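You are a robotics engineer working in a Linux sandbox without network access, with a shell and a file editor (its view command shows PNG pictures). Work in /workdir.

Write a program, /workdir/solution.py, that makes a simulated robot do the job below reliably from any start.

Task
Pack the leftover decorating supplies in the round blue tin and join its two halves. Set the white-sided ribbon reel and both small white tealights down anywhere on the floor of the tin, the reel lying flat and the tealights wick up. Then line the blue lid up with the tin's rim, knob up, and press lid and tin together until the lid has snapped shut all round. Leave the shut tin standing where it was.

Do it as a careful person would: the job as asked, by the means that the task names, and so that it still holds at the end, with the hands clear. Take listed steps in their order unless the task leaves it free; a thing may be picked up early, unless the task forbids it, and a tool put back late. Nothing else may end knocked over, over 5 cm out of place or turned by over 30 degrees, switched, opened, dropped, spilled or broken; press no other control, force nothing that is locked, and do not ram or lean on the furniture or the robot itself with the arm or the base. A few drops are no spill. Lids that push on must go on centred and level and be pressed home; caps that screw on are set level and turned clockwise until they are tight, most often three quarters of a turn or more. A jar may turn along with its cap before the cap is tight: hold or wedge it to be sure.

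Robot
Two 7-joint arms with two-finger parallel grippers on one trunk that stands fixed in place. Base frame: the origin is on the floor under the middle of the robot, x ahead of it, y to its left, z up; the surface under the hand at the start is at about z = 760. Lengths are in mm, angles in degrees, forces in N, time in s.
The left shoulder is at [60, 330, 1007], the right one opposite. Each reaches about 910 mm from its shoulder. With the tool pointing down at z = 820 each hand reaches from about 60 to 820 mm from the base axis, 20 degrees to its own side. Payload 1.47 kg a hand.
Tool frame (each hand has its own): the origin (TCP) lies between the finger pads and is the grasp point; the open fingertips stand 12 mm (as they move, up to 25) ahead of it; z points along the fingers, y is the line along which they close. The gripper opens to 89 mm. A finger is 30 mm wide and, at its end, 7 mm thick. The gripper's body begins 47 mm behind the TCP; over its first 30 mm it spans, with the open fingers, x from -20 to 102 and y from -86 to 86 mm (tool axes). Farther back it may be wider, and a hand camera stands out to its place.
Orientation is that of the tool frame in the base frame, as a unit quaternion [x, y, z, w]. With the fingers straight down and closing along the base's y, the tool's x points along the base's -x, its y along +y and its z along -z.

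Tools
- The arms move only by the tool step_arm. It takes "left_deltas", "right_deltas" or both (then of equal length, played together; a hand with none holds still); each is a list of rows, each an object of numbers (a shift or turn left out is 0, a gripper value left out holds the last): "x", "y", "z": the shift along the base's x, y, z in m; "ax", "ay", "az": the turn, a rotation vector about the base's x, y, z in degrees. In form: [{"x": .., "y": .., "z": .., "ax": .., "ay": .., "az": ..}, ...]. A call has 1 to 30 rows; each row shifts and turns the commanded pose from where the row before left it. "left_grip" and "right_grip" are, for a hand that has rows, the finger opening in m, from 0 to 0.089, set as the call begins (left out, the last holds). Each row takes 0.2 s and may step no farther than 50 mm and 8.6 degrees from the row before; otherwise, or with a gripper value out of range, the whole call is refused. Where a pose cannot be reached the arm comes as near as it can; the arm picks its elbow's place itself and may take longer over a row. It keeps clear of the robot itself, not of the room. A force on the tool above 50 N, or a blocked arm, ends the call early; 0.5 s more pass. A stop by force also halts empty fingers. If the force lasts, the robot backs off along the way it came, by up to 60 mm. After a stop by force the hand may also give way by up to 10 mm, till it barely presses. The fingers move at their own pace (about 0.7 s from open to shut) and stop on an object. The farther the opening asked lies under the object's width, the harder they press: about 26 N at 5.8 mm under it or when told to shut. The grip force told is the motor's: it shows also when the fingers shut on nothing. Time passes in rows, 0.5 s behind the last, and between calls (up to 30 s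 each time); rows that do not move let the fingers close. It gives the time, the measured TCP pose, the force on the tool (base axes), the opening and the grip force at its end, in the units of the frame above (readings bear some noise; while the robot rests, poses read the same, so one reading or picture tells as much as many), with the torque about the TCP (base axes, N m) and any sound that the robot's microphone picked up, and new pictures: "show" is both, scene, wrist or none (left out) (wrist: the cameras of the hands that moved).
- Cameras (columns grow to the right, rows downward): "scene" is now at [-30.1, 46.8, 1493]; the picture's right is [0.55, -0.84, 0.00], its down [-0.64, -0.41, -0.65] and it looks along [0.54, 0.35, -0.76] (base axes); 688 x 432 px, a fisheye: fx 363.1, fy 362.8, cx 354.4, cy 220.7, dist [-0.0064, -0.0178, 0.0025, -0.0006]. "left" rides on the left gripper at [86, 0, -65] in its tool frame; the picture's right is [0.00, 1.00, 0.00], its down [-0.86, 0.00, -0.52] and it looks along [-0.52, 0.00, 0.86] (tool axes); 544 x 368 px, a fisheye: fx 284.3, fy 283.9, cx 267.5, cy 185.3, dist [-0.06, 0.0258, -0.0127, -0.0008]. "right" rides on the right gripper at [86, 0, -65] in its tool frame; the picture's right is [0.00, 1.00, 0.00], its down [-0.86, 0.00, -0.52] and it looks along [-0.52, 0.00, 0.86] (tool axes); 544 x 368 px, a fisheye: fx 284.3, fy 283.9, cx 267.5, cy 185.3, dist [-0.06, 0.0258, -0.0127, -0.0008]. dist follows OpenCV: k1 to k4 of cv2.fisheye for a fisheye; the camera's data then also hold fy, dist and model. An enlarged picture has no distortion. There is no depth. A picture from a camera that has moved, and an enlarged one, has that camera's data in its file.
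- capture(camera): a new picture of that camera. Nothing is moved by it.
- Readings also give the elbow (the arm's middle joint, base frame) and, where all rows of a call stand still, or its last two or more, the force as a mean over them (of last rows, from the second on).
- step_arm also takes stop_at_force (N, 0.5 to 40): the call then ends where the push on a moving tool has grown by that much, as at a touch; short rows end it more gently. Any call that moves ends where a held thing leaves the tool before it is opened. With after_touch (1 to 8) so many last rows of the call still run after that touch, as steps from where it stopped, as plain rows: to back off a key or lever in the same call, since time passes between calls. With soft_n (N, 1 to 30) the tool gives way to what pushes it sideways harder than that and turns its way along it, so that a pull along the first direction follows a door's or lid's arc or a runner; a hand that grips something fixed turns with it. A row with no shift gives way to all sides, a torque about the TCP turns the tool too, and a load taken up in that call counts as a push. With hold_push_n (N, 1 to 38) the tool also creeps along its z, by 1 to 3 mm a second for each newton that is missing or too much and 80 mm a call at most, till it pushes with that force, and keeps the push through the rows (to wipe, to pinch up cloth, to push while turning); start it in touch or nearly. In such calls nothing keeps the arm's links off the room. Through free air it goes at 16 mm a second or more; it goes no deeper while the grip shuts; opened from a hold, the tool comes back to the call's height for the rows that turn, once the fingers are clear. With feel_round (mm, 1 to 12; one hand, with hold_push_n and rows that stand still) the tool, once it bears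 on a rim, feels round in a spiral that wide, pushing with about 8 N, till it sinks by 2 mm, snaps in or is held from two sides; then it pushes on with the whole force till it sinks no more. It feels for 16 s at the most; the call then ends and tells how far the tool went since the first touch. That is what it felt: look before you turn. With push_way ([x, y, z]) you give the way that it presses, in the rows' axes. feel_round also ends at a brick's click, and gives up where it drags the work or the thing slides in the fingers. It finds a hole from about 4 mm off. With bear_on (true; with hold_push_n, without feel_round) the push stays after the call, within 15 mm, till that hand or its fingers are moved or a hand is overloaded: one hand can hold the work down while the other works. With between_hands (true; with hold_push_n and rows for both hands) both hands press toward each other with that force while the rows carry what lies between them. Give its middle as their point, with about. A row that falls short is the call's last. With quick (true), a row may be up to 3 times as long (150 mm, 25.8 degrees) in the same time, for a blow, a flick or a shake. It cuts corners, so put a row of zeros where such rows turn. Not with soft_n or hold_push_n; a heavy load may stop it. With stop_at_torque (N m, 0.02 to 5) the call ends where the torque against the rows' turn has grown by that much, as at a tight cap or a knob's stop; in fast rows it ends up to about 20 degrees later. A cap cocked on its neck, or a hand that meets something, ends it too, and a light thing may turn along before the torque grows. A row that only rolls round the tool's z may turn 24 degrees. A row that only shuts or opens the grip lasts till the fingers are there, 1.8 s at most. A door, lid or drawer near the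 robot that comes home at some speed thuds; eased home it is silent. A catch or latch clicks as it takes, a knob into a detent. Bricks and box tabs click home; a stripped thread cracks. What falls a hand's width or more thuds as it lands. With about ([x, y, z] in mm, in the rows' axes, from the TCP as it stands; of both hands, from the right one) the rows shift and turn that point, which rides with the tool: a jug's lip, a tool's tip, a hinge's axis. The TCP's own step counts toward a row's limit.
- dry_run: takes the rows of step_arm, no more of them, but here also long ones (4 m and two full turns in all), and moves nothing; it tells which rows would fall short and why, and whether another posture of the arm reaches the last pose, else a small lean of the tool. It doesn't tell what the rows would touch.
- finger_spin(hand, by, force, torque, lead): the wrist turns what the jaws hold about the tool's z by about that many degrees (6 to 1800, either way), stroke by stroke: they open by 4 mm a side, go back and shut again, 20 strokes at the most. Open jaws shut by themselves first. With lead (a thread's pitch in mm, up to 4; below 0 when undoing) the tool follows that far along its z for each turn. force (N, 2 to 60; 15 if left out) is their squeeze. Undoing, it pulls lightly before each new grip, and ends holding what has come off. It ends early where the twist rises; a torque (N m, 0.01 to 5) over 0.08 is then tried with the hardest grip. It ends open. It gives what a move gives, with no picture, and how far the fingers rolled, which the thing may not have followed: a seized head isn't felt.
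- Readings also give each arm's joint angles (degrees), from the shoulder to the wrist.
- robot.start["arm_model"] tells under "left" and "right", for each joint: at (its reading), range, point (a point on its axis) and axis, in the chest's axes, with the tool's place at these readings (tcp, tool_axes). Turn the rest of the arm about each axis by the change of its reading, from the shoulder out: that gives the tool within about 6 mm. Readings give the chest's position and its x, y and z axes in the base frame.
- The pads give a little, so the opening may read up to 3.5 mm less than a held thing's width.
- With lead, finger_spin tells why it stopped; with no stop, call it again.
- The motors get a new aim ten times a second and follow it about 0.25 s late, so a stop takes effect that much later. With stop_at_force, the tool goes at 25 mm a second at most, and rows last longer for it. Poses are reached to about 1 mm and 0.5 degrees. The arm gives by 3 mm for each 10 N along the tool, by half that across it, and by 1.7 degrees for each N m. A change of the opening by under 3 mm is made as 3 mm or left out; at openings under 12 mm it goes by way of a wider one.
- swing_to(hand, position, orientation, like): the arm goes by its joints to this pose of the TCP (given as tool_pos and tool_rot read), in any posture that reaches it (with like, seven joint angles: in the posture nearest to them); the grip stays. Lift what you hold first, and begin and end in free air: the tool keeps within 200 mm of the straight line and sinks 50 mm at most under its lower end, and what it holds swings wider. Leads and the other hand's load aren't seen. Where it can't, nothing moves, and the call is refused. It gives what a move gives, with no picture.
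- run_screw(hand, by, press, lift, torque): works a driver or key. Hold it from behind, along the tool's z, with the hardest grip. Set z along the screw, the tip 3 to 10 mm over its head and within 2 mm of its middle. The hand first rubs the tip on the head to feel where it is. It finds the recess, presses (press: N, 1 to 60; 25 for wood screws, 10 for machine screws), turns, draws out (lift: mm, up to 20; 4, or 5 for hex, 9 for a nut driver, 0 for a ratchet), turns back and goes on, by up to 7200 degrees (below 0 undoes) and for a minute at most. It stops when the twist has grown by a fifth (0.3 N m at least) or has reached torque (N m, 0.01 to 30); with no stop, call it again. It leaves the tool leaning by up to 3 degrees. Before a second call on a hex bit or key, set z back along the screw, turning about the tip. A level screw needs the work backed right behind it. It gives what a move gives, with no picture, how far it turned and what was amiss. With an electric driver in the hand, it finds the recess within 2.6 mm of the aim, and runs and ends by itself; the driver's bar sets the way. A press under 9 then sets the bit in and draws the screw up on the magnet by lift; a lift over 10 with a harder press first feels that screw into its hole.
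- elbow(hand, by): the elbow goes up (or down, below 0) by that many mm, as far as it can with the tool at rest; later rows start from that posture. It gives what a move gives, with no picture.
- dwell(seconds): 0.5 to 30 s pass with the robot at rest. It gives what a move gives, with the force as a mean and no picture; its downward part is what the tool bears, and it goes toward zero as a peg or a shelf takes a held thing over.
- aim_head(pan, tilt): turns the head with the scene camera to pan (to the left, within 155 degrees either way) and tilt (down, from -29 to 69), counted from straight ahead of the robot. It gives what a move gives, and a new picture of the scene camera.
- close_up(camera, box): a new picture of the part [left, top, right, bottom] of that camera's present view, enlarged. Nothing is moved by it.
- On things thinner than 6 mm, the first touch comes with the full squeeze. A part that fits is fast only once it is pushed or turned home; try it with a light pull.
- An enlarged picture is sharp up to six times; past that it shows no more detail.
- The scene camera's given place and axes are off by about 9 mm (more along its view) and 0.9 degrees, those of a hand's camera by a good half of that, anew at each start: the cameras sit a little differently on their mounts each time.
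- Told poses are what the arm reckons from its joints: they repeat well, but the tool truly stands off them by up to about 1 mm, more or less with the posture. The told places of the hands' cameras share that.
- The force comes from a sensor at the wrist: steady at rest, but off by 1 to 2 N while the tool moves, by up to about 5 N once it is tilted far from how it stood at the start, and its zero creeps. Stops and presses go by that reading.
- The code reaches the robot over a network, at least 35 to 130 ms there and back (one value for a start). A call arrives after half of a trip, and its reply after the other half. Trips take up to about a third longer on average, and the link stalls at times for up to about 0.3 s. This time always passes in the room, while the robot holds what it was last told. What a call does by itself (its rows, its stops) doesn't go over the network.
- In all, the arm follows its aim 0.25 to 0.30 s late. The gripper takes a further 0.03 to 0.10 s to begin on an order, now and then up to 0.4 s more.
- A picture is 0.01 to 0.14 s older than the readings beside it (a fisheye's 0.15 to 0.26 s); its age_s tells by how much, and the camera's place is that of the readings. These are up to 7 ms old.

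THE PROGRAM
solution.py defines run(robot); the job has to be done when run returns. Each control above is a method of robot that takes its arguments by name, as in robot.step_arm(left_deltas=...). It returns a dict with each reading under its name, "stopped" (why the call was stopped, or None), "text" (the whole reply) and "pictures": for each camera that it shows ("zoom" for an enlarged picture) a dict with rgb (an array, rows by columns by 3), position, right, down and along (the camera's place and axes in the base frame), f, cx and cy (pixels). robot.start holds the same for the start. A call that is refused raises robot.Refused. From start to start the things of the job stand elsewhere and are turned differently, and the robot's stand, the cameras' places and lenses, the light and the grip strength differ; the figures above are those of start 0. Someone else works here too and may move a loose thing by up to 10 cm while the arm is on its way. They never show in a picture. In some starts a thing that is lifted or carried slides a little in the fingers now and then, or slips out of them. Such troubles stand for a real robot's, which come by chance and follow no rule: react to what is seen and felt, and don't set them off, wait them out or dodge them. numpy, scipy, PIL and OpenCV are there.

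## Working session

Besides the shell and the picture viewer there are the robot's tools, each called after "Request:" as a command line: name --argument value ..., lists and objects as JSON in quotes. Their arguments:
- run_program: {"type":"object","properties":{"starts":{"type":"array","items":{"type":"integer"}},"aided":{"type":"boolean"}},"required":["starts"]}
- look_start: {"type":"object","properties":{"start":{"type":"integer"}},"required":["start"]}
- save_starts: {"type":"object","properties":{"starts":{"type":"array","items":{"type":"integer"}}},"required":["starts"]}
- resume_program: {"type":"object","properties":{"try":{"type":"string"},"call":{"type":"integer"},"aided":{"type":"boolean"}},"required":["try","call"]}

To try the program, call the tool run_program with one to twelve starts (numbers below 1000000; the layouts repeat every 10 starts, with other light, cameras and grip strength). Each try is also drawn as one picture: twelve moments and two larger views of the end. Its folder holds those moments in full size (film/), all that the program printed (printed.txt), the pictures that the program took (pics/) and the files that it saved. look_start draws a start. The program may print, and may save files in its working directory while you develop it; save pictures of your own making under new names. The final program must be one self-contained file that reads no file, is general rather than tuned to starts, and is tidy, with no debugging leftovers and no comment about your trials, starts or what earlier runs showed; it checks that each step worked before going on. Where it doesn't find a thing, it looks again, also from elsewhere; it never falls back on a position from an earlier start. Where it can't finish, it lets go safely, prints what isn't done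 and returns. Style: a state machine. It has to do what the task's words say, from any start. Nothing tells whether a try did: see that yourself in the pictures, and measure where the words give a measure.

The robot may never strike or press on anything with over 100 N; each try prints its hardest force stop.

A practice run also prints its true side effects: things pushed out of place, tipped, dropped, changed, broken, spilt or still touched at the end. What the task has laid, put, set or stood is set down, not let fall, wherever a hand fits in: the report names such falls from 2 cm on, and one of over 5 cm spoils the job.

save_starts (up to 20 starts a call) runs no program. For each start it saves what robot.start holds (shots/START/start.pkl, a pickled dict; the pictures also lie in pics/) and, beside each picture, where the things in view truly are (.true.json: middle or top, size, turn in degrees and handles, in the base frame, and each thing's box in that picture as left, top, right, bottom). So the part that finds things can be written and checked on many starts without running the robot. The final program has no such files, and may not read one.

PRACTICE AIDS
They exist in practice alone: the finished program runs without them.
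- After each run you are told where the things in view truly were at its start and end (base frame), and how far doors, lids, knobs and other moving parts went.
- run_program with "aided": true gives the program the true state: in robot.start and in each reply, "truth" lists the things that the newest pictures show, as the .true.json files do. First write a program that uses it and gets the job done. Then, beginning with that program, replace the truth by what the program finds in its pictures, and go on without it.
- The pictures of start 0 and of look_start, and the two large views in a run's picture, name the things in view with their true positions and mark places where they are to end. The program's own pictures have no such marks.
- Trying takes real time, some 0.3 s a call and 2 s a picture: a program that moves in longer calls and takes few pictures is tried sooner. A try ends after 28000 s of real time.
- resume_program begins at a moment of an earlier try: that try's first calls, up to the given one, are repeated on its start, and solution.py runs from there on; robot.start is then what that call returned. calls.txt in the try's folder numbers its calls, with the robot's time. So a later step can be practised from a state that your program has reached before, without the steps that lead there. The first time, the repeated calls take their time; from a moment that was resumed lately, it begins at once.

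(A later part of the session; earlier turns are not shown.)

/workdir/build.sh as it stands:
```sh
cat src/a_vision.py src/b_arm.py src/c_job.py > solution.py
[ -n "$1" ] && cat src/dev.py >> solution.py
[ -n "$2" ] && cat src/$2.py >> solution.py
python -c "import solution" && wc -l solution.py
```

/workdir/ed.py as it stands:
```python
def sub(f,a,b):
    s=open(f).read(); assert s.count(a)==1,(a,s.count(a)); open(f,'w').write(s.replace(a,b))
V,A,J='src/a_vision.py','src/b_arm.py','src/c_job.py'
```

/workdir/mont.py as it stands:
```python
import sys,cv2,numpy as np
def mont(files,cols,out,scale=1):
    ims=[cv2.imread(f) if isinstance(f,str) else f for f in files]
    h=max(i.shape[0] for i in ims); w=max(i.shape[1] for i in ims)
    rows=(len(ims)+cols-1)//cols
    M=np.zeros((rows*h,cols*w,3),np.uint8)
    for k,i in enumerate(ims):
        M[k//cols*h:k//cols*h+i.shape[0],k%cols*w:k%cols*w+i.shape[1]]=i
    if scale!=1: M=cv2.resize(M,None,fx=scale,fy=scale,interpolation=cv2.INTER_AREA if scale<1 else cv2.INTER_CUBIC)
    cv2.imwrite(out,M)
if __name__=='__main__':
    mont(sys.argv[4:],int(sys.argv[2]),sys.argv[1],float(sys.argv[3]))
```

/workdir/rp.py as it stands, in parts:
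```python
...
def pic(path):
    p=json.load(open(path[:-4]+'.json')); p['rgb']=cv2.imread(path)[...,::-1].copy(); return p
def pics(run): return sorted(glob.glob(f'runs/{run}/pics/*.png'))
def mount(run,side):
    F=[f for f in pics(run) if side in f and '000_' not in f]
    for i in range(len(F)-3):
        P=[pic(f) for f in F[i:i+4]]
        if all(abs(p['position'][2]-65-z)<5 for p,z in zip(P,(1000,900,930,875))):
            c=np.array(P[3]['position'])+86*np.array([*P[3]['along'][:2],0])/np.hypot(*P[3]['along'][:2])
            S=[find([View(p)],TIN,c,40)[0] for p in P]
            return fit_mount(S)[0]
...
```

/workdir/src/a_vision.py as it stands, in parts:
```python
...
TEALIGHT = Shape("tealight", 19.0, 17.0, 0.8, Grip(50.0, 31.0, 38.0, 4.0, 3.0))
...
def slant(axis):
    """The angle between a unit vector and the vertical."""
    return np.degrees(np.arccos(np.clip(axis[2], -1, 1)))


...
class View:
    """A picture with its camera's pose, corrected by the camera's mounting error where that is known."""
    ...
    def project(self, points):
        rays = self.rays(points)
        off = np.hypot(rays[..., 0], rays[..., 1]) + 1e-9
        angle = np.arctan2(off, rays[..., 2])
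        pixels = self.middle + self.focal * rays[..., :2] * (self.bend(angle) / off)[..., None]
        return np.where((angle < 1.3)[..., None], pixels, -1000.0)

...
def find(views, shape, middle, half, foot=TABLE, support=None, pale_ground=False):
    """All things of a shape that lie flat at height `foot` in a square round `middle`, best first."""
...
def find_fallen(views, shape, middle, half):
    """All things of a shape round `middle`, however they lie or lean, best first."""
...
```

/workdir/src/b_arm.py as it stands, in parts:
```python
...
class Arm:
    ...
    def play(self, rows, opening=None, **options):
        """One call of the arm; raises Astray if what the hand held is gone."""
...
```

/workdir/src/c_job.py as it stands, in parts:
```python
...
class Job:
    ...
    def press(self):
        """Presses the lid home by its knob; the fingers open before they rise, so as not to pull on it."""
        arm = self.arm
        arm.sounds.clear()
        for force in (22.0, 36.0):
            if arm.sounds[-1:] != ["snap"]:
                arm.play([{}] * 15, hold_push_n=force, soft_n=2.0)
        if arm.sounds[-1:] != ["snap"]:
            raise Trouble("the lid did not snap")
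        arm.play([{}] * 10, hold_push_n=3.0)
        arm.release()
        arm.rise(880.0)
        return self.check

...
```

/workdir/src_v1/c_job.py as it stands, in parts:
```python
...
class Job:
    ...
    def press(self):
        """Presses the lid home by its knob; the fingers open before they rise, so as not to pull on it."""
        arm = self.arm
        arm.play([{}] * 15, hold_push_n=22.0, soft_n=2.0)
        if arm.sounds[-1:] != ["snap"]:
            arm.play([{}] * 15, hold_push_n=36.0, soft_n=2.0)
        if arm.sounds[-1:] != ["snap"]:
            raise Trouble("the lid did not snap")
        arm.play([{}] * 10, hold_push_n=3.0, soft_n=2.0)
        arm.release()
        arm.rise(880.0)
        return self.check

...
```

Request:
run_program --starts '[0,2,8]' --aided true

```text
start 0: the program ran to its end; ended at 237 s after 126 calls; force stops 0; side effects: none; picture: runs/024_start0/film.png
truly, at the start (base frame, mm): ribbon reel middle [361.0, 430.0, 771.0], turned 94.0 degrees; craft tin top [495.0, 60.0, 764.0], turned -82.0 degrees; tealight middle [534.0, 462.0, 768.0], turned -170.0 degrees; tealight middle [598.0, -88.0, 768.0], turned -87.0 degrees; craft tin middle [495.0, 60.0, 785.0], turned -82.0 degrees; lid middle [460.0, -140.0, 777.0], turned -90.0 degrees; table tripod middle [664.0, -116.0, 827.0], turned 8.0 degrees; tripod leg middle [621.0, -59.0, 786.0], turned to -0.0 degrees (shut 0.0, open 62.0); tripod leg middle [637.0, -182.0, 786.0], turned to -0.0 degrees (shut 0.0, open 62.0); tripod leg middle [736.0, -106.0, 786.0], turned to -0.0 degrees (shut 0.0, open 62.0)
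truly, at the end (base frame, mm): ribbon reel middle [361.0, 430.0, 771.0], turned 94.0 degrees; craft tin top [493.0, 57.0, 764.0], turned -82.0 degrees; tealight middle [534.0, 462.0, 768.0], turned -170.0 degrees; tealight middle [598.0, -88.0, 768.0], turned -87.0 degrees; craft tin middle [493.0, 57.0, 785.0], turned -82.0 degrees; polishing cloth middle [678.0, 483.0, 761.0], its own corners [[571.0, 580.0, 761.0], [579.0, 383.0, 761.0], [778.0, 390.0, 761.0], [770.0, 587.0, 761.0]], 100% lying open; lid middle [493.0, 57.0, 813.0], turned -75.0 degrees; tripod leg middle [637.0, -182.0, 786.0], turned to -0.0 degrees (shut 0.0, open 62.0); border sticker pack middle [681.0, -559.0, 765.0], turned -126.0 degrees
truly, parts that move: tripod leg turns from 0 (shut) to 62 (open) degrees: -0 at the start, -0 to -0 on the way, -0 at the end; tripod leg turns from 0 (shut) to 62 (open) degrees: -0 at the start, -0 to -0 on the way, -0 at the end; tripod leg turns from 0 (shut) to 62 (open) degrees: -0 at the start, -0 to -0 on the way, -0 at the end; tripod leg turns from 0 (shut) to 62 (open) degrees: -0 at the start, -0 to -0 on the way, -0 at the end
took the lid at [ 460. -141.]
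DROP lid d 19 r 19
line_up: the lid slipped out of the fingers
the lid lies at [491.  38. 806.], tilted by 10 degrees
took the lid at [491.  38.]
took the lid at [ 461. -143.]
Done: the reel and both tealights are in the tin, and its lid has snapped shut.

start 2: the program ran to its end; ended at 227 s after 122 calls; force stops 0; side effects: none; picture: runs/024_start2/film.png
truly, at the start (base frame, mm): ribbon reel middle [539.0, 423.0, 771.0], turned -90.0 degrees; craft tin top [494.0, 95.0, 764.0], turned -111.0 degrees; tealight middle [456.0, 243.0, 768.0], turned 81.0 degrees; tealight middle [649.0, -117.0, 768.0], turned -101.0 degrees; craft tin middle [494.0, 95.0, 785.0], turned -111.0 degrees; lid middle [510.0, -140.0, 777.0], turned -90.0 degrees; tripod leg middle [671.0, -59.0, 786.0], turned to -0.0 degrees (shut 0.0, open 62.0); table tripod middle [714.0, -116.0, 827.0], turned 8.0 degrees; tripod leg middle [687.0, -182.0, 786.0], turned to -0.0 degrees (shut 0.0, open 62.0)
truly, at the end (base frame, mm): ribbon reel middle [539.0, 423.0, 771.0], turned -90.0 degrees; craft tin top [491.0, 92.0, 764.0], turned -111.0 degrees; tealight middle [456.0, 243.0, 768.0], turned 81.0 degrees; tealight middle [649.0, -117.0, 768.0], turned -101.0 degrees; craft tin middle [491.0, 92.0, 785.0], turned -111.0 degrees; lid middle [491.0, 92.0, 813.0], turned -69.0 degrees
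truly, parts that move: tripod leg turns from 0 (shut) to 62 (open) degrees: -0 at the start, -0 to -0 on the way, -0 at the end; tripod leg turns from 0 (shut) to 62 (open) degrees: -0 at the start, -0 to -0 on the way, -0 at the end; tripod leg turns from 0 (shut) to 62 (open) degrees: -0 at the start, -0 to -0 on the way, -0 at the end
took the lid at [ 508. -141.]
DROP lid d 12 r 12
line_up: the lid slipped out of the fingers
the lid lies at [495.  82. 805.], tilted by 9 degrees
took the lid at [495.  82.]
took the lid at [ 508. -142.]
Done: the reel and both tealights are in the tin, and its lid has snapped shut.

start 8: the program ran to its end; ended at 284 s after 151 calls; force stops 0; side effects: none; picture: runs/024_start8/film.png
truly, at the start (base frame, mm): ribbon reel middle [500.0, 359.0, 771.0], turned -87.0 degrees; craft tin top [486.0, 11.0, 764.0], turned -89.0 degrees; tealight middle [546.0, 259.0, 768.0], turned 81.0 degrees; tealight middle [700.0, -269.0, 768.0], turned -91.0 degrees; craft tin middle [486.0, 11.0, 785.0], turned -89.0 degrees; lid middle [560.0, -240.0, 777.0], turned -90.0 degrees
truly, at the end (base frame, mm): ribbon reel middle [500.0, 359.0, 771.0], turned -87.0 degrees; craft tin top [483.0, 9.0, 764.0], turned -89.0 degrees; tealight middle [546.0, 259.0, 768.0], turned 81.0 degrees; tealight middle [700.0, -269.0, 768.0], turned -91.0 degrees; craft tin middle [483.0, 9.0, 785.0], turned -89.0 degrees
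truly, parts that move: tripod leg turns from 0 (shut) to 62 (open) degrees: -0 at the start, -0 to -0 on the way, -0 at the end; tripod leg turns from 0 (shut) to 62 (open) degrees: -0 at the start, -0 to -0 on the way, -0 at the end; tripod leg turns from 0 (shut) to 62 (open) degrees: -0 at the start, -0 to -0 on the way, -0 at the end; tripod leg turns from 0 (shut) to 62 (open) degrees: -0 at the start, -0 to -0 on the way, -0 at the end
took the lid at [ 559. -241.]
DROP lid d 8 r 8
line_up: the lid slipped out of the fingers
the lid lies at [487.   2. 805.], tilted by 8 degrees
took the lid at [487.   2.]
took the lid at [ 560. -243.]
line_up: the lid slipped out of the fingers
the lid lies at [ 560. -238.  760.], tilted by 1 degrees
took the lid at [ 560. -238.]
Done: the reel and both tealights are in the tin, and its lid has snapped shut.
```

```bash
cd /workdir && for s in 024_start0 024_start2 024_start8 018_start5 018_start13; do echo == $s; grep -B1 -A1 "press" runs/$s/log.txt | sed 's/||.*lid/|| lid/' | cut -c1-150; done
```

```text
== 024_start0
117 220.4 feel<line_up r [495.1, 59.8, 843.0] F[0.2, 0.2, 0.2] w20.9 g25.8 STOP the force on the tool changed 
118 224.1 press<_run_code<_run_module_as_main r [495.4, 59.6, 841.7] F[-1.8, -1.3, 21.2] w20.9 g25.6 HEARD snap
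119 226.7 press<_run_code<_run_module_as_main r [492.1, 57.0, 841.2] F[1.2, 0.9, 2.5] w20.9 g25.9
120 229.0 set_fingers<release<press r [492.1, 57.0, 841.2] F[-0.1, -0.1, -0.3] w44.4 g0.1
121 229.8 release<press<_run_code r [492.1, 57.0, 841.2] F[-0.2, -0.1, -0.4] w44.4 g0.1
122 230.9 rise<press r [490.4, 54.7, 877.7] F[-0.3, -0.5, -0.8] w44.4 g0.1
123 231.8 move<check r [496.2, 58.9, 880.8] F[-0.1, 0.2, -0.3] w88.7 g0.1
== 024_start2
113 211.3 feel<line_up r [493.5, 94.4, 843.4] F[0.3, 0.1, 0.6] w20.4 g24.6 STOP the force on the tool changed 
114 214.9 press<_run_code<_run_module_as_main r [493.2, 94.4, 842.3] F[-0.7, -1.6, 20.9] w20.4 g25.1 HEARD snap
115 217.5 press<_run_code<_run_module_as_main r [490.1, 91.3, 841.8] F[2.1, 1.8, 2.0] w20.4 g25.1
116 219.2 set_fingers<release<press r [489.1, 90.1, 840.0] F[0.1, 0.0, 0.2] w45.6 g0.0
117 220.0 release<press<_run_code r [489.0, 90.2, 839.9] F[-0.1, 0.0, 0.3] w45.6 g0.1
118 221.2 rise<press r [489.4, 90.4, 880.1] F[0.3, -0.1, 0.2] w45.6 g0.0
119 222.5 move<check r [493.1, 93.4, 879.5] F[0.0, -0.2, 0.2] w88.3 g0.1
== 024_start8
142 267.9 feel<line_up r [484.9, 11.1, 844.1] F[0.7, -0.8, -0.3] w20.8 g27.8 STOP the force on the tool changed 
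143 271.5 press<_run_code<_run_module_as_main r [485.2, 10.7, 842.0] F[-1.0, -1.7, 20.6] w20.8 g28.4 HEARD snap
144 274.1 press<_run_code<_run_module_as_main r [481.3, 7.9, 841.0] F[2.5, 2.2, 1.9] w20.8 g28.3
145 276.2 set_fingers<release<press r [481.5, 8.0, 841.2] F[0.3, 0.0, 0.1] w44.9 g0.1
146 277.0 release<press<_run_code r [481.5, 8.0, 841.2] F[0.3, 0.0, 0.2] w44.9 g0.0
147 278.0 rise<press r [480.3, 5.8, 877.3] F[0.5, -0.1, -0.1] w44.9 g0.1
148 279.3 move<check r [485.5, 10.0, 879.6] F[0.3, -0.1, 0.2] w88.8 g0.1
== 018_start5
202 349.8 feel<line_up r [450.2, -17.1, 843.7] F[0.0, -0.4, -0.4] w20.4 g21.6 STOP the force on the tool changed 
203 353.4 press<_run_code<_run_module_as_main r [449.9, -17.3, 841.6] F[-2.0, -0.8, 20.9] w20.4 g22.4 HEARD snap
204 356.0 press<_run_code<_run_module_as_main r [448.1, -19.1, 841.4] F[0.4, 0.8, 3.2] w20.4 g22.3
205 357.8 set_fingers<release<press r [447.0, -19.8, 839.4] F[0.2, -0.6, 0.6] w45.3 g0.0
206 358.6 release<press<_run_code r [447.0, -19.8, 839.4] F[0.1, -0.6, 0.5] w45.3 g0.1
207 359.8 rise<press r [446.0, -20.2, 879.9] F[0.1, -0.2, -0.1] w45.3 g0.1
208 360.5 move<check r [450.4, -17.7, 880.2] F[-0.1, -0.1, 0.4] w88.8 g0.0
== 018_start13
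170 294.7 feel<line_up r [539.9, -18.1, 842.8] F[0.2, -0.6, 0.4] w20.0 g27.7 STOP the force on the tool changed 
171 298.2 press<_run_code<_run_module_as_main r [539.2, -18.2, 841.8] F[-0.5, -1.5, 19.9] w20.0 g27.7 HEARD snap
172 300.8 press<_run_code<_run_module_as_main r [537.5, -19.4, 841.8] F[1.8, 0.8, 2.8] w20.0 g27.3
173 303.2 set_fingers<release<press r [537.5, -19.4, 841.8] F[0.2, -0.6, 0.1] w45.2 g0.1
174 303.9 release<press<_run_code r [537.4, -19.4, 841.8] F[0.4, -0.6, -0.1] w45.2 g0.1
175 304.9 rise<press r [535.7, -20.3, 877.5] F[0.5, -0.5, 0.0] w45.2 g0.0
176 306.2 move<check r [539.9, -17.7, 879.5] F[0.4, -0.5, -0.2] w88.8 g0.1
```

```bash
cd /workdir && python - <<'EOF'
from ed import *
sub(J,"arm.play([{}] * 10, hold_push_n=3.0)","arm.play([{}] * 10, hold_push_n=3.0, soft_n=2.0)")
EOF
sed -i 's/^SCEN = .*/SCEN = [(TEALIGHT, 20, 110)]/' src/butter.py && sh build.sh dev butter
```

```text
1120 solution.py
```

Request:
run_program --starts '[0,1,2,5,8,9]' --aided true

```text
start 0: the program ran to its end; ended at 468 s after 239 calls; force stops 0; side effects: tealight tipped; tealight was let fall 5 cm into its place; picture: runs/025_start0/film.png
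truly, at the start (base frame, mm): ribbon reel middle [361.0, 430.0, 771.0], turned 94.0 degrees; craft tin top [495.0, 60.0, 764.0], turned -82.0 degrees; tealight middle [534.0, 462.0, 768.0], turned -170.0 degrees; tealight middle [598.0, -88.0, 768.0], turned -87.0 degrees; craft tin middle [495.0, 60.0, 785.0], turned -82.0 degrees; lid middle [460.0, -140.0, 777.0], turned -90.0 degrees; table tripod middle [664.0, -116.0, 827.0], turned 8.0 degrees; tripod leg middle [621.0, -59.0, 786.0], turned to -0.0 degrees (shut 0.0, open 62.0); tripod leg middle [637.0, -182.0, 786.0], turned to -0.0 degrees (shut 0.0, open 62.0); tripod leg middle [736.0, -106.0, 786.0], turned to -0.0 degrees (shut 0.0, open 62.0)
truly, at the end (base frame, mm): ribbon reel middle [522.0, 59.0, 775.0], turned 39.0 degrees; craft tin top [495.0, 60.0, 764.0], turned -82.0 degrees; tealight middle [536.0, 460.0, 768.0], turned -171.0 degrees; tealight middle [485.0, -1.0, 783.0], turned -168.0 degrees; craft tin middle [495.0, 60.0, 785.0], turned -82.0 degrees; lid middle [460.0, -140.0, 777.0], turned -90.0 degrees; polishing cloth middle [678.0, 483.0, 761.0], its own corners [[571.0, 580.0, 761.0], [579.0, 383.0, 761.0], [778.0, 390.0, 761.0], [770.0, 587.0, 761.0]], 100% lying open; tripod leg middle [637.0, -182.0, 786.0], turned to -0.0 degrees (shut 0.0, open 62.0); border sticker pack middle [681.0, -559.0, 765.0], turned -126.0 degrees
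truly, parts that move: tripod leg turns from 0 (shut) to 62 (open) degrees: -0 at the start, -0 to -0 on the way, -0 at the end; tripod leg turns from 0 (shut) to 62 (open) degrees: -0 at the start, -0 to -0 on the way, -0 at the end; tripod leg turns from 0 (shut) to 62 (open) degrees: -0 at the start, -0 to -0 on the way, -0 at the end; tripod leg turns from 0 (shut) to 62 (open) degrees: -0 at the start, -0 to -0 on the way, -0 at the end
the reel is no longer to be seen at [361. 430.]
the reel lies at [399. 464. 761.], tilted by 3 degrees
took the reel at [399. 464.]
set the reel down at [522.  60.]
took the tealight at [598. -90.]
DROP tealight d 107 r 68
set_down: the tealight slipped out of the fingers
retrieve: no tealight is to be seen near [508.  14.]
retrieve: no tealight is to be seen near [495.  60.]
retrieve: no tealight is to be seen near [508.  14.]
took the tealight at [534. 461.]
set_down: the tealight did not come to rest on the tin's floor
took the tealight at [535. 460.]
set_down: the tealight did not come to rest on the tin's floor
Not done. Still to be put in place: tealight, tealight, lid.

start 1: the program ran to its end; ended at 349 s after 182 calls; force stops 0; side effects: tealight tipped; tealight was let fall 4 cm into its place; picture: runs/025_start1/film.png
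truly, at the start (base frame, mm): ribbon reel middle [332.0, 281.0, 771.0], turned -90.0 degrees; craft tin top [456.0, 97.0, 764.0], turned 1.0 degrees; tealight middle [516.0, 331.0, 768.0], turned -102.0 degrees; tealight middle [585.0, -82.0, 768.0], turned 106.0 degrees; craft tin middle [456.0, 97.0, 785.0], turned 1.0 degrees; lid middle [460.0, -140.0, 777.0], turned -90.0 degrees; table tripod middle [664.0, -116.0, 827.0], turned 8.0 degrees; tripod leg middle [621.0, -59.0, 786.0], turned to -0.0 degrees (shut 0.0, open 62.0); tripod leg middle [637.0, -182.0, 786.0], turned to -0.0 degrees (shut 0.0, open 62.0); tripod leg middle [736.0, -106.0, 786.0], turned to -0.0 degrees (shut 0.0, open 62.0); polishing cloth middle [678.0, 483.0, 761.0], its own corners [[571.0, 580.0, 761.0], [579.0, 382.0, 761.0], [778.0, 390.0, 761.0], [770.0, 587.0, 761.0]], 100% lying open; tall vase middle [794.0, 97.0, 873.0], turned -90.0 degrees
truly, at the end (base frame, mm): ribbon reel middle [482.0, 98.0, 775.0], turned -113.0 degrees; craft tin top [456.0, 97.0, 764.0], turned 1.0 degrees; tealight middle [454.0, 144.0, 783.0], turned 80.0 degrees; tealight middle [414.0, 74.0, 772.0], turned -72.0 degrees; craft tin middle [456.0, 97.0, 785.0], turned 1.0 degrees; lid middle [460.0, -140.0, 777.0], turned -90.0 degrees; polishing cloth middle [678.0, 483.0, 761.0], its own corners [[571.0, 580.0, 761.0], [579.0, 382.0, 761.0], [778.0, 390.0, 761.0], [770.0, 587.0, 761.0]], 100% lying open; tripod leg middle [637.0, -182.0, 786.0], turned to -0.0 degrees (shut 0.0, open 62.0); border sticker pack middle [681.0, -559.0, 765.0], turned -126.0 degrees
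truly, parts that move: tripod leg turns from 0 (shut) to 62 (open) degrees: -0 at the start, -0 to -0 on the way, -0 at the end; tripod leg turns from 0 (shut) to 62 (open) degrees: -0 at the start, -0 to -0 on the way, -0 at the end; tripod leg turns from 0 (shut) to 62 (open) degrees: -0 at the start, -0 to -0 on the way, -0 at the end; tripod leg turns from 0 (shut) to 62 (open) degrees: -0 at the start, -0 to -0 on the way, -0 at the end
took the reel at [331. 281.]
set the reel down at [482.  98.]
took the tealight at [515. 331.]
DROP tealight d 99 r 66
set_down: the tealight slipped out of the fingers
the tealight lies at [456. 139. 777.], tilted by 46 degrees
pick: the hand touched something on its way to the tealight
retrieve: no tealight is to be seen near [456.  97.]
the tealight lies at [456. 139. 777.], tilted by 46 degrees
pick: the hand touched something on its way to the tealight
took the tealight at [585. -82.]
set the tealight down at [414.  73.]
Not done. Still to be put in place: tealight, lid.

start 2: the program ran to its end; ended at 300 s after 159 calls; force stops 0; side effects: none; picture: runs/025_start2/film.png
truly, at the start (base frame, mm): ribbon reel middle [539.0, 423.0, 771.0], turned -90.0 degrees; craft tin top [494.0, 95.0, 764.0], turned -111.0 degrees; tealight middle [456.0, 243.0, 768.0], turned 81.0 degrees; tealight middle [649.0, -117.0, 768.0], turned -101.0 degrees; craft tin middle [494.0, 95.0, 785.0], turned -111.0 degrees; lid middle [510.0, -140.0, 777.0], turned -90.0 degrees; tripod leg middle [671.0, -59.0, 786.0], turned to -0.0 degrees (shut 0.0, open 62.0); table tripod middle [714.0, -116.0, 827.0], turned 8.0 degrees; tripod leg middle [687.0, -182.0, 786.0], turned to -0.0 degrees (shut 0.0, open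 62.0)
truly, at the end (base frame, mm): ribbon reel middle [466.0, 100.0, 775.0], turned -155.0 degrees; craft tin top [494.0, 95.0, 764.0], turned -111.0 degrees; tealight middle [456.0, 243.0, 768.0], turned 81.0 degrees; tealight middle [533.0, 110.0, 772.0], turned -54.0 degrees; craft tin middle [494.0, 95.0, 785.0], turned -111.0 degrees; lid middle [510.0, -140.0, 777.0], turned -90.0 degrees
truly, parts that move: tripod leg turns from 0 (shut) to 62 (open) degrees: -0 at the start, -0 to -0 on the way, -0 at the end; tripod leg turns from 0 (shut) to 62 (open) degrees: -0 at the start, -0 to -0 on the way, -0 at the end; tripod leg turns from 0 (shut) to 62 (open) degrees: -0 at the start, -0 to -0 on the way, -0 at the end
the reel is no longer to be seen at [538. 423.]
the reel lies at [507. 515. 760.], tilted by 0 degrees
took the reel at [507. 515.]
set the reel down at [467. 100.]
took the tealight at [ 647. -118.]
DROP tealight d 75 r 119
set_down: the tealight slipped out of the fingers
the tealight lies at [558. -16. 758.], tilted by 0 degrees
took the tealight at [558. -16.]
set the tealight down at [533. 110.]
Not done. Still to be put in place: tealight, lid.

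start 5: the program ran to its end; ended at 297 s after 174 calls; force stops 0; side effects: tealight tipped; craft tin was pushed out of place; picture: runs/025_start5/film.png
truly, at the start (base frame, mm): ribbon reel middle [496.0, 182.0, 771.0], turned 92.0 degrees; craft tin top [449.0, -17.0, 764.0], turned 37.0 degrees; tealight middle [372.0, 259.0, 768.0], turned 13.0 degrees; tealight middle [636.0, 69.0, 768.0], turned -10.0 degrees; craft tin middle [449.0, -17.0, 785.0], turned 37.0 degrees; lid middle [510.0, -240.0, 777.0], turned -90.0 degrees; tripod leg middle [671.0, -159.0, 786.0], turned to -0.0 degrees (shut 0.0, open 62.0); table tripod middle [714.0, -216.0, 827.0], turned 8.0 degrees; tripod leg middle [687.0, -282.0, 786.0], turned to -0.0 degrees (shut 0.0, open 62.0); tripod leg middle [786.0, -206.0, 786.0], turned to -0.0 degrees (shut 0.0, open 62.0)
truly, at the end (base frame, mm): ribbon reel middle [382.0, 193.0, 775.0], turned 101.0 degrees; craft tin top [409.0, 195.0, 764.0], turned 68.0 degrees; tealight middle [394.0, 252.0, 772.0], turned 159.0 degrees; tealight middle [442.0, 222.0, 772.0], turned 30.0 degrees; craft tin middle [409.0, 195.0, 785.0], turned 68.0 degrees; lid middle [510.0, -240.0, 777.0], turned -90.0 degrees; tripod leg middle [687.0, -282.0, 786.0], turned to -0.0 degrees (shut 0.0, open 62.0)
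truly, parts that move: tripod leg turns from 0 (shut) to 62 (open) degrees: -0 at the start, -0 to -0 on the way, -0 at the end; tripod leg turns from 0 (shut) to 62 (open) degrees: -0 at the start, -0 to -0 on the way, -0 at the end; tripod leg turns from 0 (shut) to 62 (open) degrees: -0 at the start, -0 to -0 on the way, -0 at the end; tripod leg turns from 0 (shut) to 62 (open) degrees: -0 at the start, -0 to -0 on the way, -0 at the end
took the reel at [496. 182.]
set the reel down at [426.  -3.]
took the tealight at [372. 259.]
DROP tealight d 36 r 15
set_down: the tealight slipped out of the fingers
the tealight lies at [474. -15. 781.], tilted by 5 degrees
took the tealight at [474. -15.]
inspect: the tin is not to be seen
took the tealight at [635.  69.]
set the tealight down at [442. 222.]
Not done. Still to be put in place: tealight, lid.

start 8: the program ran to its end; ended at 249 s after 144 calls; force stops 0; side effects: none; picture: runs/025_start8/film.png
truly, at the start (base frame, mm): ribbon reel middle [500.0, 359.0, 771.0], turned -87.0 degrees; craft tin top [486.0, 11.0, 764.0], turned -89.0 degrees; tealight middle [546.0, 259.0, 768.0], turned 81.0 degrees; tealight middle [700.0, -269.0, 768.0], turned -91.0 degrees; craft tin middle [486.0, 11.0, 785.0], turned -89.0 degrees; lid middle [560.0, -240.0, 777.0], turned -90.0 degrees
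truly, at the end (base frame, mm): ribbon reel middle [513.0, 10.0, 775.0], turned -123.0 degrees; craft tin top [486.0, 11.0, 764.0], turned -89.0 degrees; tealight middle [450.0, -11.0, 772.0], turned 102.0 degrees; tealight middle [700.0, -269.0, 768.0], turned -91.0 degrees; craft tin middle [486.0, 11.0, 785.0], turned -89.0 degrees; lid middle [560.0, -240.0, 777.0], turned -90.0 degrees
truly, parts that move: tripod leg turns from 0 (shut) to 62 (open) degrees: -0 at the start, -0 to -0 on the way, -0 at the end; tripod leg turns from 0 (shut) to 62 (open) degrees: -0 at the start, -0 to -0 on the way, -0 at the end; tripod leg turns from 0 (shut) to 62 (open) degrees: -0 at the start, -0 to -0 on the way, -0 at the end; tripod leg turns from 0 (shut) to 62 (open) degrees: -0 at the start, -0 to -0 on the way, -0 at the end
took the reel at [501. 359.]
set the reel down at [514.  10.]
took the tealight at [546. 258.]
set_down: the tealight slipped out of the fingers
the tealight lies at [558. 223. 758.], tilted by 1 degrees
took the tealight at [558. 223.]
set the tealight down at [451. -11.]
Not done. Still to be put in place: tealight, lid.

start 9: the program ran to its end; ended at 232 s after 128 calls; force stops 0; side effects: none; picture: runs/025_start9/film.png
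truly, at the start (base frame, mm): ribbon reel middle [359.0, 168.0, 771.0], turned 91.0 degrees; craft tin top [412.0, -18.0, 764.0], turned 106.0 degrees; tealight middle [475.0, 298.0, 768.0], turned 169.0 degrees; tealight middle [599.0, 79.0, 768.0], turned 12.0 degrees; craft tin middle [412.0, -18.0, 785.0], turned 106.0 degrees; lid middle [460.0, -240.0, 777.0], turned -90.0 degrees; tripod leg middle [621.0, -159.0, 786.0], turned to -0.0 degrees (shut 0.0, open 62.0); table tripod middle [664.0, -216.0, 827.0], turned 8.0 degrees; tripod leg middle [637.0, -282.0, 786.0], turned to -0.0 degrees (shut 0.0, open 62.0); polishing cloth middle [678.0, 383.0, 761.0], its own corners [[571.0, 480.0, 761.0], [579.0, 282.0, 761.0], [778.0, 290.0, 761.0], [770.0, 487.0, 761.0]], 100% lying open; tripod leg middle [736.0, -206.0, 786.0], turned to -0.0 degrees (shut 0.0, open 62.0)
truly, at the end (base frame, mm): ribbon reel middle [391.0, -1.0, 775.0], turned 76.0 degrees; craft tin top [412.0, -18.0, 764.0], turned 106.0 degrees; tealight middle [454.0, -19.0, 772.0], turned 78.0 degrees; tealight middle [599.0, 79.0, 768.0], turned 12.0 degrees; craft tin middle [412.0, -18.0, 785.0], turned 106.0 degrees; lid middle [460.0, -240.0, 777.0], turned -90.0 degrees; tripod leg middle [637.0, -282.0, 786.0], turned to -0.0 degrees (shut 0.0, open 62.0); polishing cloth middle [678.0, 383.0, 761.0], its own corners [[571.0, 480.0, 761.0], [579.0, 282.0, 761.0], [778.0, 290.0, 761.0], [770.0, 487.0, 761.0]], 100% lying open; table tripod middle [664.0, -216.0, 827.0], turned 8.0 degrees; tripod leg middle [621.0, -159.0, 786.0], turned to -0.0 degrees (shut 0.0, open 62.0)
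truly, parts that move: tripod leg turns from 0 (shut) to 62 (open) degrees: -0 at the start, -0 to -0 on the way, -0 at the end; tripod leg turns from 0 (shut) to 62 (open) degrees: -0 at the start, -0 to -0 on the way, -0 at the end; tripod leg turns from 0 (shut) to 62 (open) degrees: -0 at the start, -0 to -0 on the way, -0 at the end; tripod leg turns from 0 (shut) to 62 (open) degrees: -0 at the start, -0 to -0 on the way, -0 at the end
took the reel at [359. 167.]
set the reel down at [391.  -1.]
took the tealight at [474. 297.]
DROP tealight d 105 r 116
set_down: the tealight slipped out of the fingers
the tealight lies at [460.  87. 758.], tilted by 0 degrees
took the tealight at [460.  87.]
set the tealight down at [453. -19.]
Not done. Still to be put in place: tealight, lid.
```

```bash
cd /workdir && awk '/DROP|w88.* g0/ {} {print}' runs/025_start5/log.txt | sed -n 84,125p | sed 's/||.*\(ight.*\)lid.*/|| \1/' | cut -c1-190
```

```text
84 151.7 rise<carry_over<set_down l [370.6, 258.3, 850.0] F[0.0, 0.0, -0.6] w37.5 g21.2
85 155.4 move<carry_over<set_down l [465.6, -15.0, 850.1] F[0.1, 0.4, -0.5] w37.5 g20.9
86 157.2 carry_over<set_down<_run_code l [470.9, -32.0, 850.1] F[0.2, 0.1, -0.5] w88.8 g0.2
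87 158.6 rise<let_go<recover l [471.1, -31.3, 929.7] F[0.4, 0.9, -0.4] w88.8 g0.0
88 159.6 move<look_round<retrieve l [426.1, 7.8, 929.9] F[0.2, 0.4, -0.1] w88.8 g0.1
89 160.4 look<look_round<retrieve l [426.3, 7.6, 930.1] F[-0.1, 0.2, -0.2] w88.8 g0.1 || ight[636, 69, 768]  tin[449, -17, 785] 
90 161.5 move<look_round<retrieve l [485.7, 14.7, 930.2] F[0.1, 0.6, 0.0] w88.8 g0.0
91 162.3 look<look_round<retrieve l [485.8, 15.1, 930.5] F[0.2, 0.3, 0.0] w88.8 g0.1 || ight[636, 69, 768]  tin[449, -17, 785] 
92 163.4 move<look_round<retrieve l [485.7, -45.8, 929.8] F[-0.2, 0.5, -0.3] w88.8 g0.1
93 164.2 look<look_round<retrieve l [485.8, -45.8, 930.0] F[-0.2, 0.4, -0.2] w88.8 g0.1 || ight[636, 69, 768]  tin[449, -17, 785] 
94 165.2 move<look_round<retrieve l [426.2, -52.4, 929.8] F[0.6, 0.4, -0.7] w88.8 g0.1
95 166.0 look<look_round<retrieve l [426.2, -52.4, 929.9] F[0.4, 0.4, -0.3] w88.8 g0.1 || ight[636, 69, 768]  tin[449, -17, 785] 
96 169.2 move<retrieve l [470.2, -32.2, 945.3] F[0.0, 0.4, -0.3] w88.8 g0.0
97 170.0 look<retrieve<_run_code l [470.7, -31.9, 945.6] F[0.1, 0.2, -0.2] w88.8 g0.1 || ight[636, 69, 768]  tin[449, -17, 785] 
98 172.0 move<retrieve l [470.6, -31.4, 944.4] F[0.2, 0.2, -0.2] w88.8 g0.1
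99 172.8 look<retrieve<_run_code l [470.4, -31.5, 944.3] F[0.1, 0.3, -0.4] w88.8 g0.1 || ight[636, 69, 768]  tin[449, -17, 785] 
100 174.9 move<retrieve l [471.5, -32.1, 945.6] F[0.0, 0.3, -0.4] w88.8 g0.0
101 175.7 look<retrieve<_run_code l [471.6, -32.0, 945.5] F[0.0, 0.3, -0.4] w88.8 g0.1 || ight[636, 69, 768]  tin[449, -17, 785] 
102 182.1 move<sees_wick<size_up l [427.4, -53.3, 929.7] F[0.2, 0.4, -0.5] w88.8 g0.0
103 None sees_wick<size_up<retrieve || ight[636, 69, 768]  tin[449, -17, 785] 
104 185.5 move<pick l [501.6, -24.6, 918.8] F[0.1, 0.3, -0.2] w50.1 g0.1
105 189.1 feel<pick l [486.9, -19.8, 846.0] F[0.2, 0.6, -0.2] w50.1 g0.1
106 193.4 feel<pick l [479.1, -15.6, 809.9] F[0.2, 0.4, -0.2] w50.1 g0.0
107 195.0 set_fingers<grasp<pick l [479.1, -15.5, 809.4] F[0.1, 0.2, 0.1] w39.9 g21.7
108 196.0 grasp<pick<_run_code l [479.1, -15.5, 809.4] F[0.2, 0.3, 0.1] w39.9 g21.4
109 197.2 rise<carry_over<carry_over l [489.0, -19.5, 852.6] F[0.1, 0.8, -0.7] w39.9 g21.7
110 201.0 move<carry_over<carry_over l [377.0, 257.4, 855.5] F[2.4, -2.9, 5.2] w39.6 g21.5
111 201.8 move<carry_over<carry_over l [376.0, 259.2, 855.3] F[2.5, -5.1, 9.8] w39.6 g21.6
112 202.6 move<carry_over<carry_over l [376.4, 259.2, 855.1] F[1.8, -3.5, 15.8] w39.6 g21.4
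113 203.3 move<carry_over<carry_over l [378.3, 259.2, 854.4] F[5.5, -2.0, 18.7] w39.6 g21.4
114 204.7 move<carry_over<carry_over l [371.3, 258.0, 846.9] F[2.3, -4.1, 10.6] w37.5 g21.7
115 205.5 rise<carry_over<carry_over l [368.0, 260.4, 847.6] F[1.5, -0.6, 2.4] w37.5 g21.6
116 206.2 move<carry_over<carry_over l [373.8, 258.5, 850.1] F[0.3, 0.3, 0.0] w37.5 g21.0
117 207.0 move<carry_over<carry_over l [374.4, 258.3, 852.2] F[0.5, 0.3, -0.2] w37.5 g20.8
118 208.3 feel<lower<put_back l [375.0, 258.2, 845.6] F[0.2, 0.8, -0.3] w37.2 g21.2 STOP the force on the tool changed 
119 209.9 set_fingers<release<put_back l [375.0, 258.1, 845.7] F[0.3, 0.4, -0.1] w50.4 g0.5
120 210.7 release<put_back<let_go l [375.0, 258.1, 845.7] F[0.3, 0.2, 0.0] w50.4 g0.2
121 212.3 rise<let_go<recover l [386.0, 260.1, 930.4] F[0.2, 0.5, -0.7] w50.4 g0.0
122 215.3 move<sight_tin<look_in_tin l [448.8, -17.7, 875.5] F[0.3, 0.4, -0.2] w88.8 g0.0
123 216.1 look<sight_tin<look_in_tin l [448.7, -17.4, 875.5] F[0.3, 0.5, -0.2] w88.8 g0.0 || ight[636, 69, 768]  tin[409, 195, 785] 
124 217.4 rise<let_go<recover l [449.1, -16.7, 930.1] F[0.5, 0.2, -0.7] w88.8 g0.1
125 220.0 park<lookouts<search_for l [329.8, 420.3, 999.7] F[0.5, 0.3, -0.2] w88.8 g0.0
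```

View /workdir/runs/025_start5/film.png

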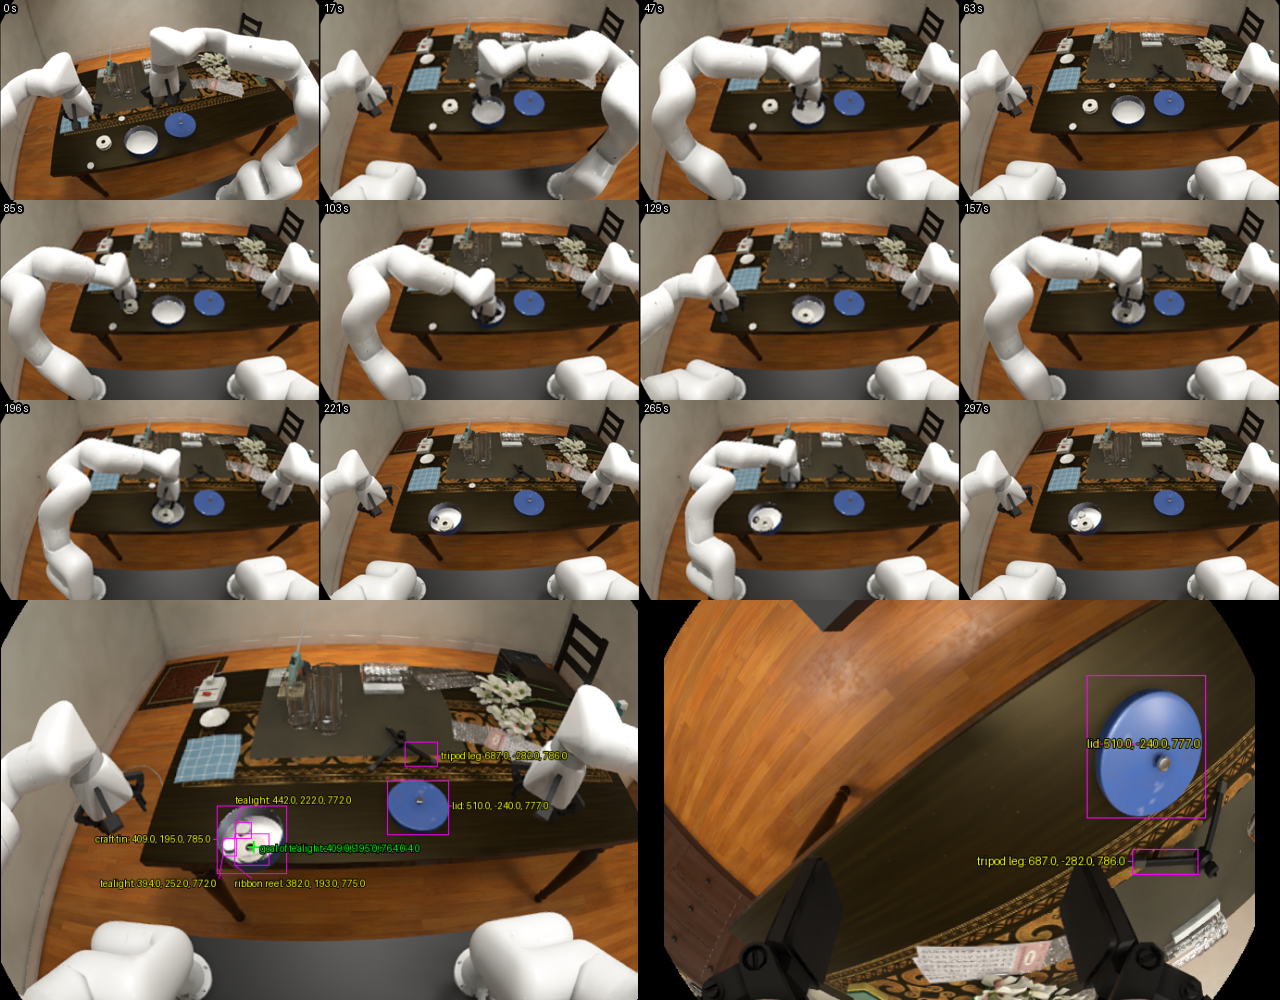

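```bash
cd /workdir && ls runs/025_start5/pics/*.png | xargs -n1 basename | tr '\n' ' '; python - <<'EOF'
from rp import *
ims=[]
for run,c in (('025_start5',(474,-15,780)),('025_start0',(485,-1,783)),('025_start1',(454,144,783))):
    L=[l for l in open(f'runs/{run}/log.txt') if ' look<' in l]
    F=[f for f in pics(run) if ('left' in f or 'right' in f) and '000_' not in f]
    k=[i for i,l in enumerate(L) if 'look<retrieve' in l]
    k=[i for i in k if np.linalg.norm(np.array(eval(L[i].split('] F')[0].split(' ',4)[4]+']'))[:2]-c[:2])<100][0]
    for f in F[k-4:k+3]:
        v=View(pic(f)); p=v.project(np.array(c,float)).astype(int)
        im=cv2.copyMakeBorder(cv2.imread(f),100,100,100,100,0)[p[1]+40:p[1]+160,p[0]+40:p[0]+160]
        ims.append(cv2.resize(im,(240,240),interpolation=cv2.INTER_CUBIC))
mont(ims,7,'v/a.png',.8)
EOF
```

```text
000_left.png 000_right.png 000_scene.png 003_scene.png 005_right.png 009_right.png 011_right.png 014_right.png 019_left.png 022_left.png 024_left.png 027_left.png 029_left.png 032_left.png 035_left.png 038_scene.png 040_left.png 043_left.png 045_left.png 047_left.png 050_left.png 054_left.png 063_left.png 073_left.png 075_left.png 078_left.png 081_scene.png 083_left.png 085_left.png 088_left.png 090_left.png 092_left.png 094_zoom.png 098_left.png 110_left.png 112_left.png 114_left.png 116_left.png 119_left.png 121_left.png 124_left.png 126_zoom.png 149_left.png 153_scene.png 155_left.png 157_left.png 159_left.png 163_scene.png 165_left.png 167_left.png 169_left.png 171_left.png 174_left.png 176_zoom.png 179_left.png 187_left.png 195_left.png 197_left.png 199_left.png 201_zoom.png 203_zoom.png 
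```

View /workdir/v/a.png

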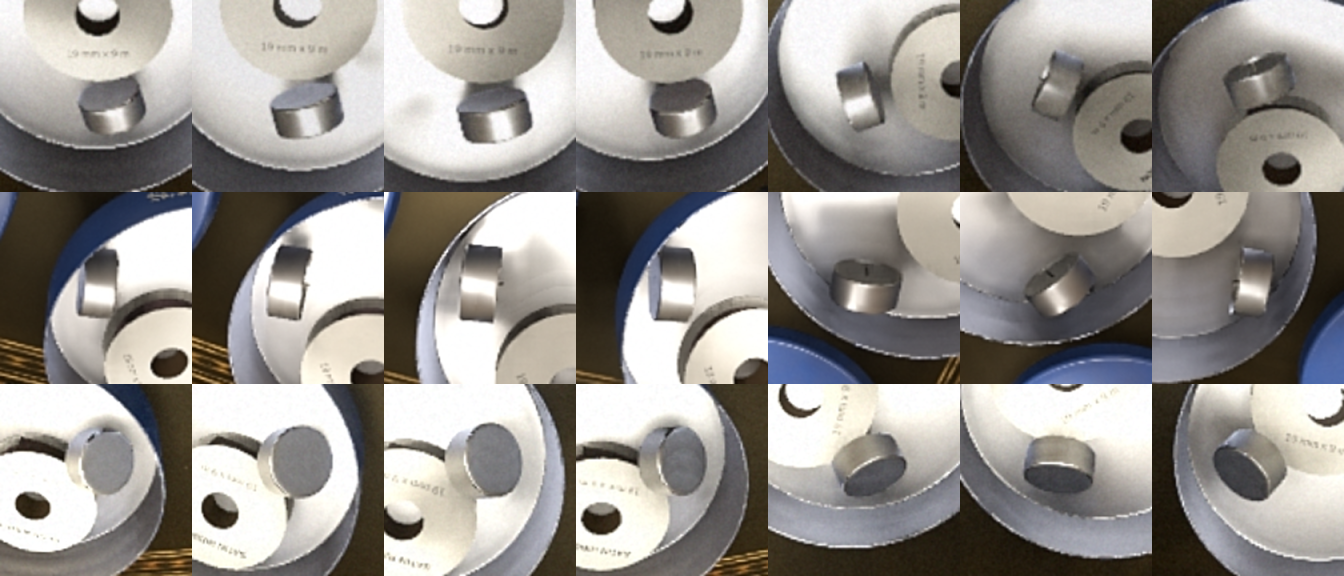

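```bash
cd /workdir && grep -l "left the tool" runs/*/log.txt | while read f; do grep -B2 -A0 "left the tool" $f | sed "s|^|$(dirname $f | cut -d/ -f2) |" | cut -c1-130; done
```

```text
014_start2 74 128.9 grasp<pick<_run_code r [643.1, -117.5, 788.8] F[0.2, -0.1, 0.1] w37.7 g24.3
014_start2 75 130.5 rise<carry_over<set_down r [634.3, -117.0, 854.1] F[0.2, 0.0, 0.1] w37.7 g24.5
014_start2 76 131.7 move<carry_over<set_down r [606.1, -90.0, 853.8] F[0.1, -0.5, 0.1] w30.7 g0.0 STOP the held thing left the too
016_start16 139 232.4 set_fingers<grasp<pick r [509.9, -240.3, 805.8] F[0.0, 0.0, -0.3] w20.9 g27.7
016_start16 140 233.4 grasp<pick<_run_code r [509.9, -240.3, 805.8] F[0.0, 0.0, -0.4] w20.9 g27.8
016_start16 141 234.8 rise<carry_over<line_up r [509.3, -240.7, 866.4] F[0.0, -0.2, -0.4] w0.0 g22.9 STOP the held thing left the 
023_start1 183 338.3 set_fingers<grasp<pick r [460.5, -138.1, 806.4] F[-0.2, -0.3, 0.5] w20.8 g27.1
023_start1 184 339.4 grasp<pick<_run_code r [460.5, -138.1, 806.4] F[-0.3, -0.6, 0.5] w20.8 g28.1
023_start1 185 340.6 rise<carry_over<carry_over r [460.0, -138.8, 866.9] F[-0.1, -0.1, 0.4] w0.0 g21.1 STOP the held thing left th
023_start4 160 293.5 set_fingers<grasp<pick r [559.7, -191.6, 805.8] F[-0.1, 0.0, 0.3] w20.8 g28.3
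023_start4 161 294.6 grasp<pick<_run_code r [559.7, -191.5, 805.8] F[-0.4, 0.1, 0.2] w20.8 g27.6
023_start4 162 295.9 rise<carry_over<carry_over r [559.4, -191.8, 864.6] F[-0.1, -0.1, -0.3] w0.0 g20.0 STOP the held thing left t
023_start7 48 96.3 set_fingers<grasp<pick r [510.4, -189.7, 806.2] F[-0.1, 0.2, 0.1] w21.3 g27.7
023_start7 49 97.5 grasp<pick<_run_code r [510.3, -189.9, 806.2] F[-0.5, -0.1, 0.8] w21.3 g27.6
023_start7 50 99.0 rise<carry_over<line_up r [510.4, -189.7, 868.7] F[0.0, 0.0, -0.2] w0.0 g20.5 STOP the held thing left the tool
024_start8 107 204.6 set_fingers<grasp<pick r [560.1, -242.5, 805.9] F[0.3, -0.1, 0.4] w20.8 g27.8
024_start8 108 205.6 grasp<pick<_run_code r [560.1, -242.5, 805.9] F[0.3, -0.1, 0.3] w20.8 g28.5
024_start8 109 207.1 rise<carry_over<carry_over r [560.0, -242.6, 870.2] F[0.4, -0.1, 0.0] w0.0 g19.8 STOP the held thing left the
025_start8 85 150.2 grasp<pick<_run_code l [546.1, 258.6, 787.5] F[0.3, 0.0, 0.5] w37.9 g16.8
025_start8 86 152.3 rise<carry_over<set_down l [546.1, 258.4, 850.9] F[0.3, 0.0, 0.0] w37.9 g16.4
025_start8 87 153.6 move<carry_over<set_down l [521.8, 189.6, 849.7] F[0.5, -0.2, 0.6] w30.8 g0.1 STOP the held thing left the too
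```

```bash
cd /workdir && cat > t1.py <<'EOF'
from rp import *
for run,c in (('025_start5',(474,-15,780)),('025_start0',(485,-1,783)),('025_start1',(454,144,783))):
    L=[l for l in open(f'runs/{run}/log.txt') if ' look<' in l]
    F=[f for f in pics(run) if ('left' in f or 'right' in f) and '000_' not in f]
    k=[i for i,l in enumerate(L) if 'look<retrieve' in l]
    k=[i for i in k if np.linalg.norm(np.array(eval(L[i].split('] F')[0].split(' ',4)[4]+']'))[:2]-c[:2])<100][0]
    m=mount(run,'left' if 'left' in F[k] else 'right')
    V=[View(pic(f),m) for f in F[k-4:k+3]]
    c=np.array(c,float)
    for foot in (762,786):
        print(run,foot,[(s.foot.round(),round(slant(s.axis)),round(s.support,2),round(s.radius,1)) for s in find(V,TEALIGHT,c,130,foot,pale_ground=True,support=.6)])
    print(run,'fallen',[(s.foot.round(),round(slant(s.axis)),round(s.support,2),round(s.radius,1)) for s in find_fallen(V,TEALIGHT,c,110)])
EOF
python t1.py
```

```text
025_start5 762 []
025_start5 786 [(array([474., -15., 781.]), 5, np.float64(0.88), np.float64(18.9))]
025_start5 fallen []
025_start0 762 []
025_start0 786 [(array([498.,  -7., 791.]), 10, np.float64(0.62), np.float64(19.0))]
025_start0 fallen []
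025_start1 762 [(array([456.,  99., 763.]), 11, np.float64(0.66), np.float64(19.0))]
025_start1 786 []
025_start1 fallen [(array([456., 139., 777.]), 46, np.float64(0.99), np.float64(18.8))]
```

```bash
cd /workdir && cat > t1.py <<'EOF'
from rp import *
run='020_start7'
L=[l for l in open(f'runs/{run}/log.txt') if ' look<' in l]
F=[f for f in pics(run) if ('left' in f or 'right' in f) and '000_' not in f]
K=[i for i,l in enumerate(L) if 'look<retrieve' in l][::3]
m=mount(run,'right'); ims=[]
for k in K:
    V=[View(pic(f),m) for f in F[k-4:k+3]]
    c=np.array(eval(L[k].split('] F')[0].split(' ',4)[4]+']'))
    r=find_fallen(V,TEALIGHT,c,130)
    print(c,[(s.foot.round(),round(slant(s.axis)),round(s.support,2),round(s.radius,1)) for s in r])
    ims.append(cv2.imread(F[k]))
mont(ims,3,'v/a.png',.7)
EOF
python t1.py
```

```text
[ 672.8 -548.   944.8] [(array([ 773., -539.,  772.]), 59, np.float64(0.83), np.float64(19.0))]
[ 686.8 -502.4  945.1] [(array([ 771., -535.,  773.]), 79, np.float64(0.84), np.float64(19.0))]
[ 672.2 -548.6  945.6] [(array([ 784., -517.,  775.]), 91, np.float64(0.86), np.float64(19.0)), (array([ 780., -542.,  764.]), 57, np.float64(0.86), np.float64(19.0))]
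[ 684.8 -509.9  944.6] [(array([ 783., -515.,  777.]), 87, np.float64(0.84), np.float64(18.9)), (array([ 797., -524.,  770.]), 86, np.float64(0.81), np.float64(19.0))]
[ 707.5 -391.7  944.9] []
```

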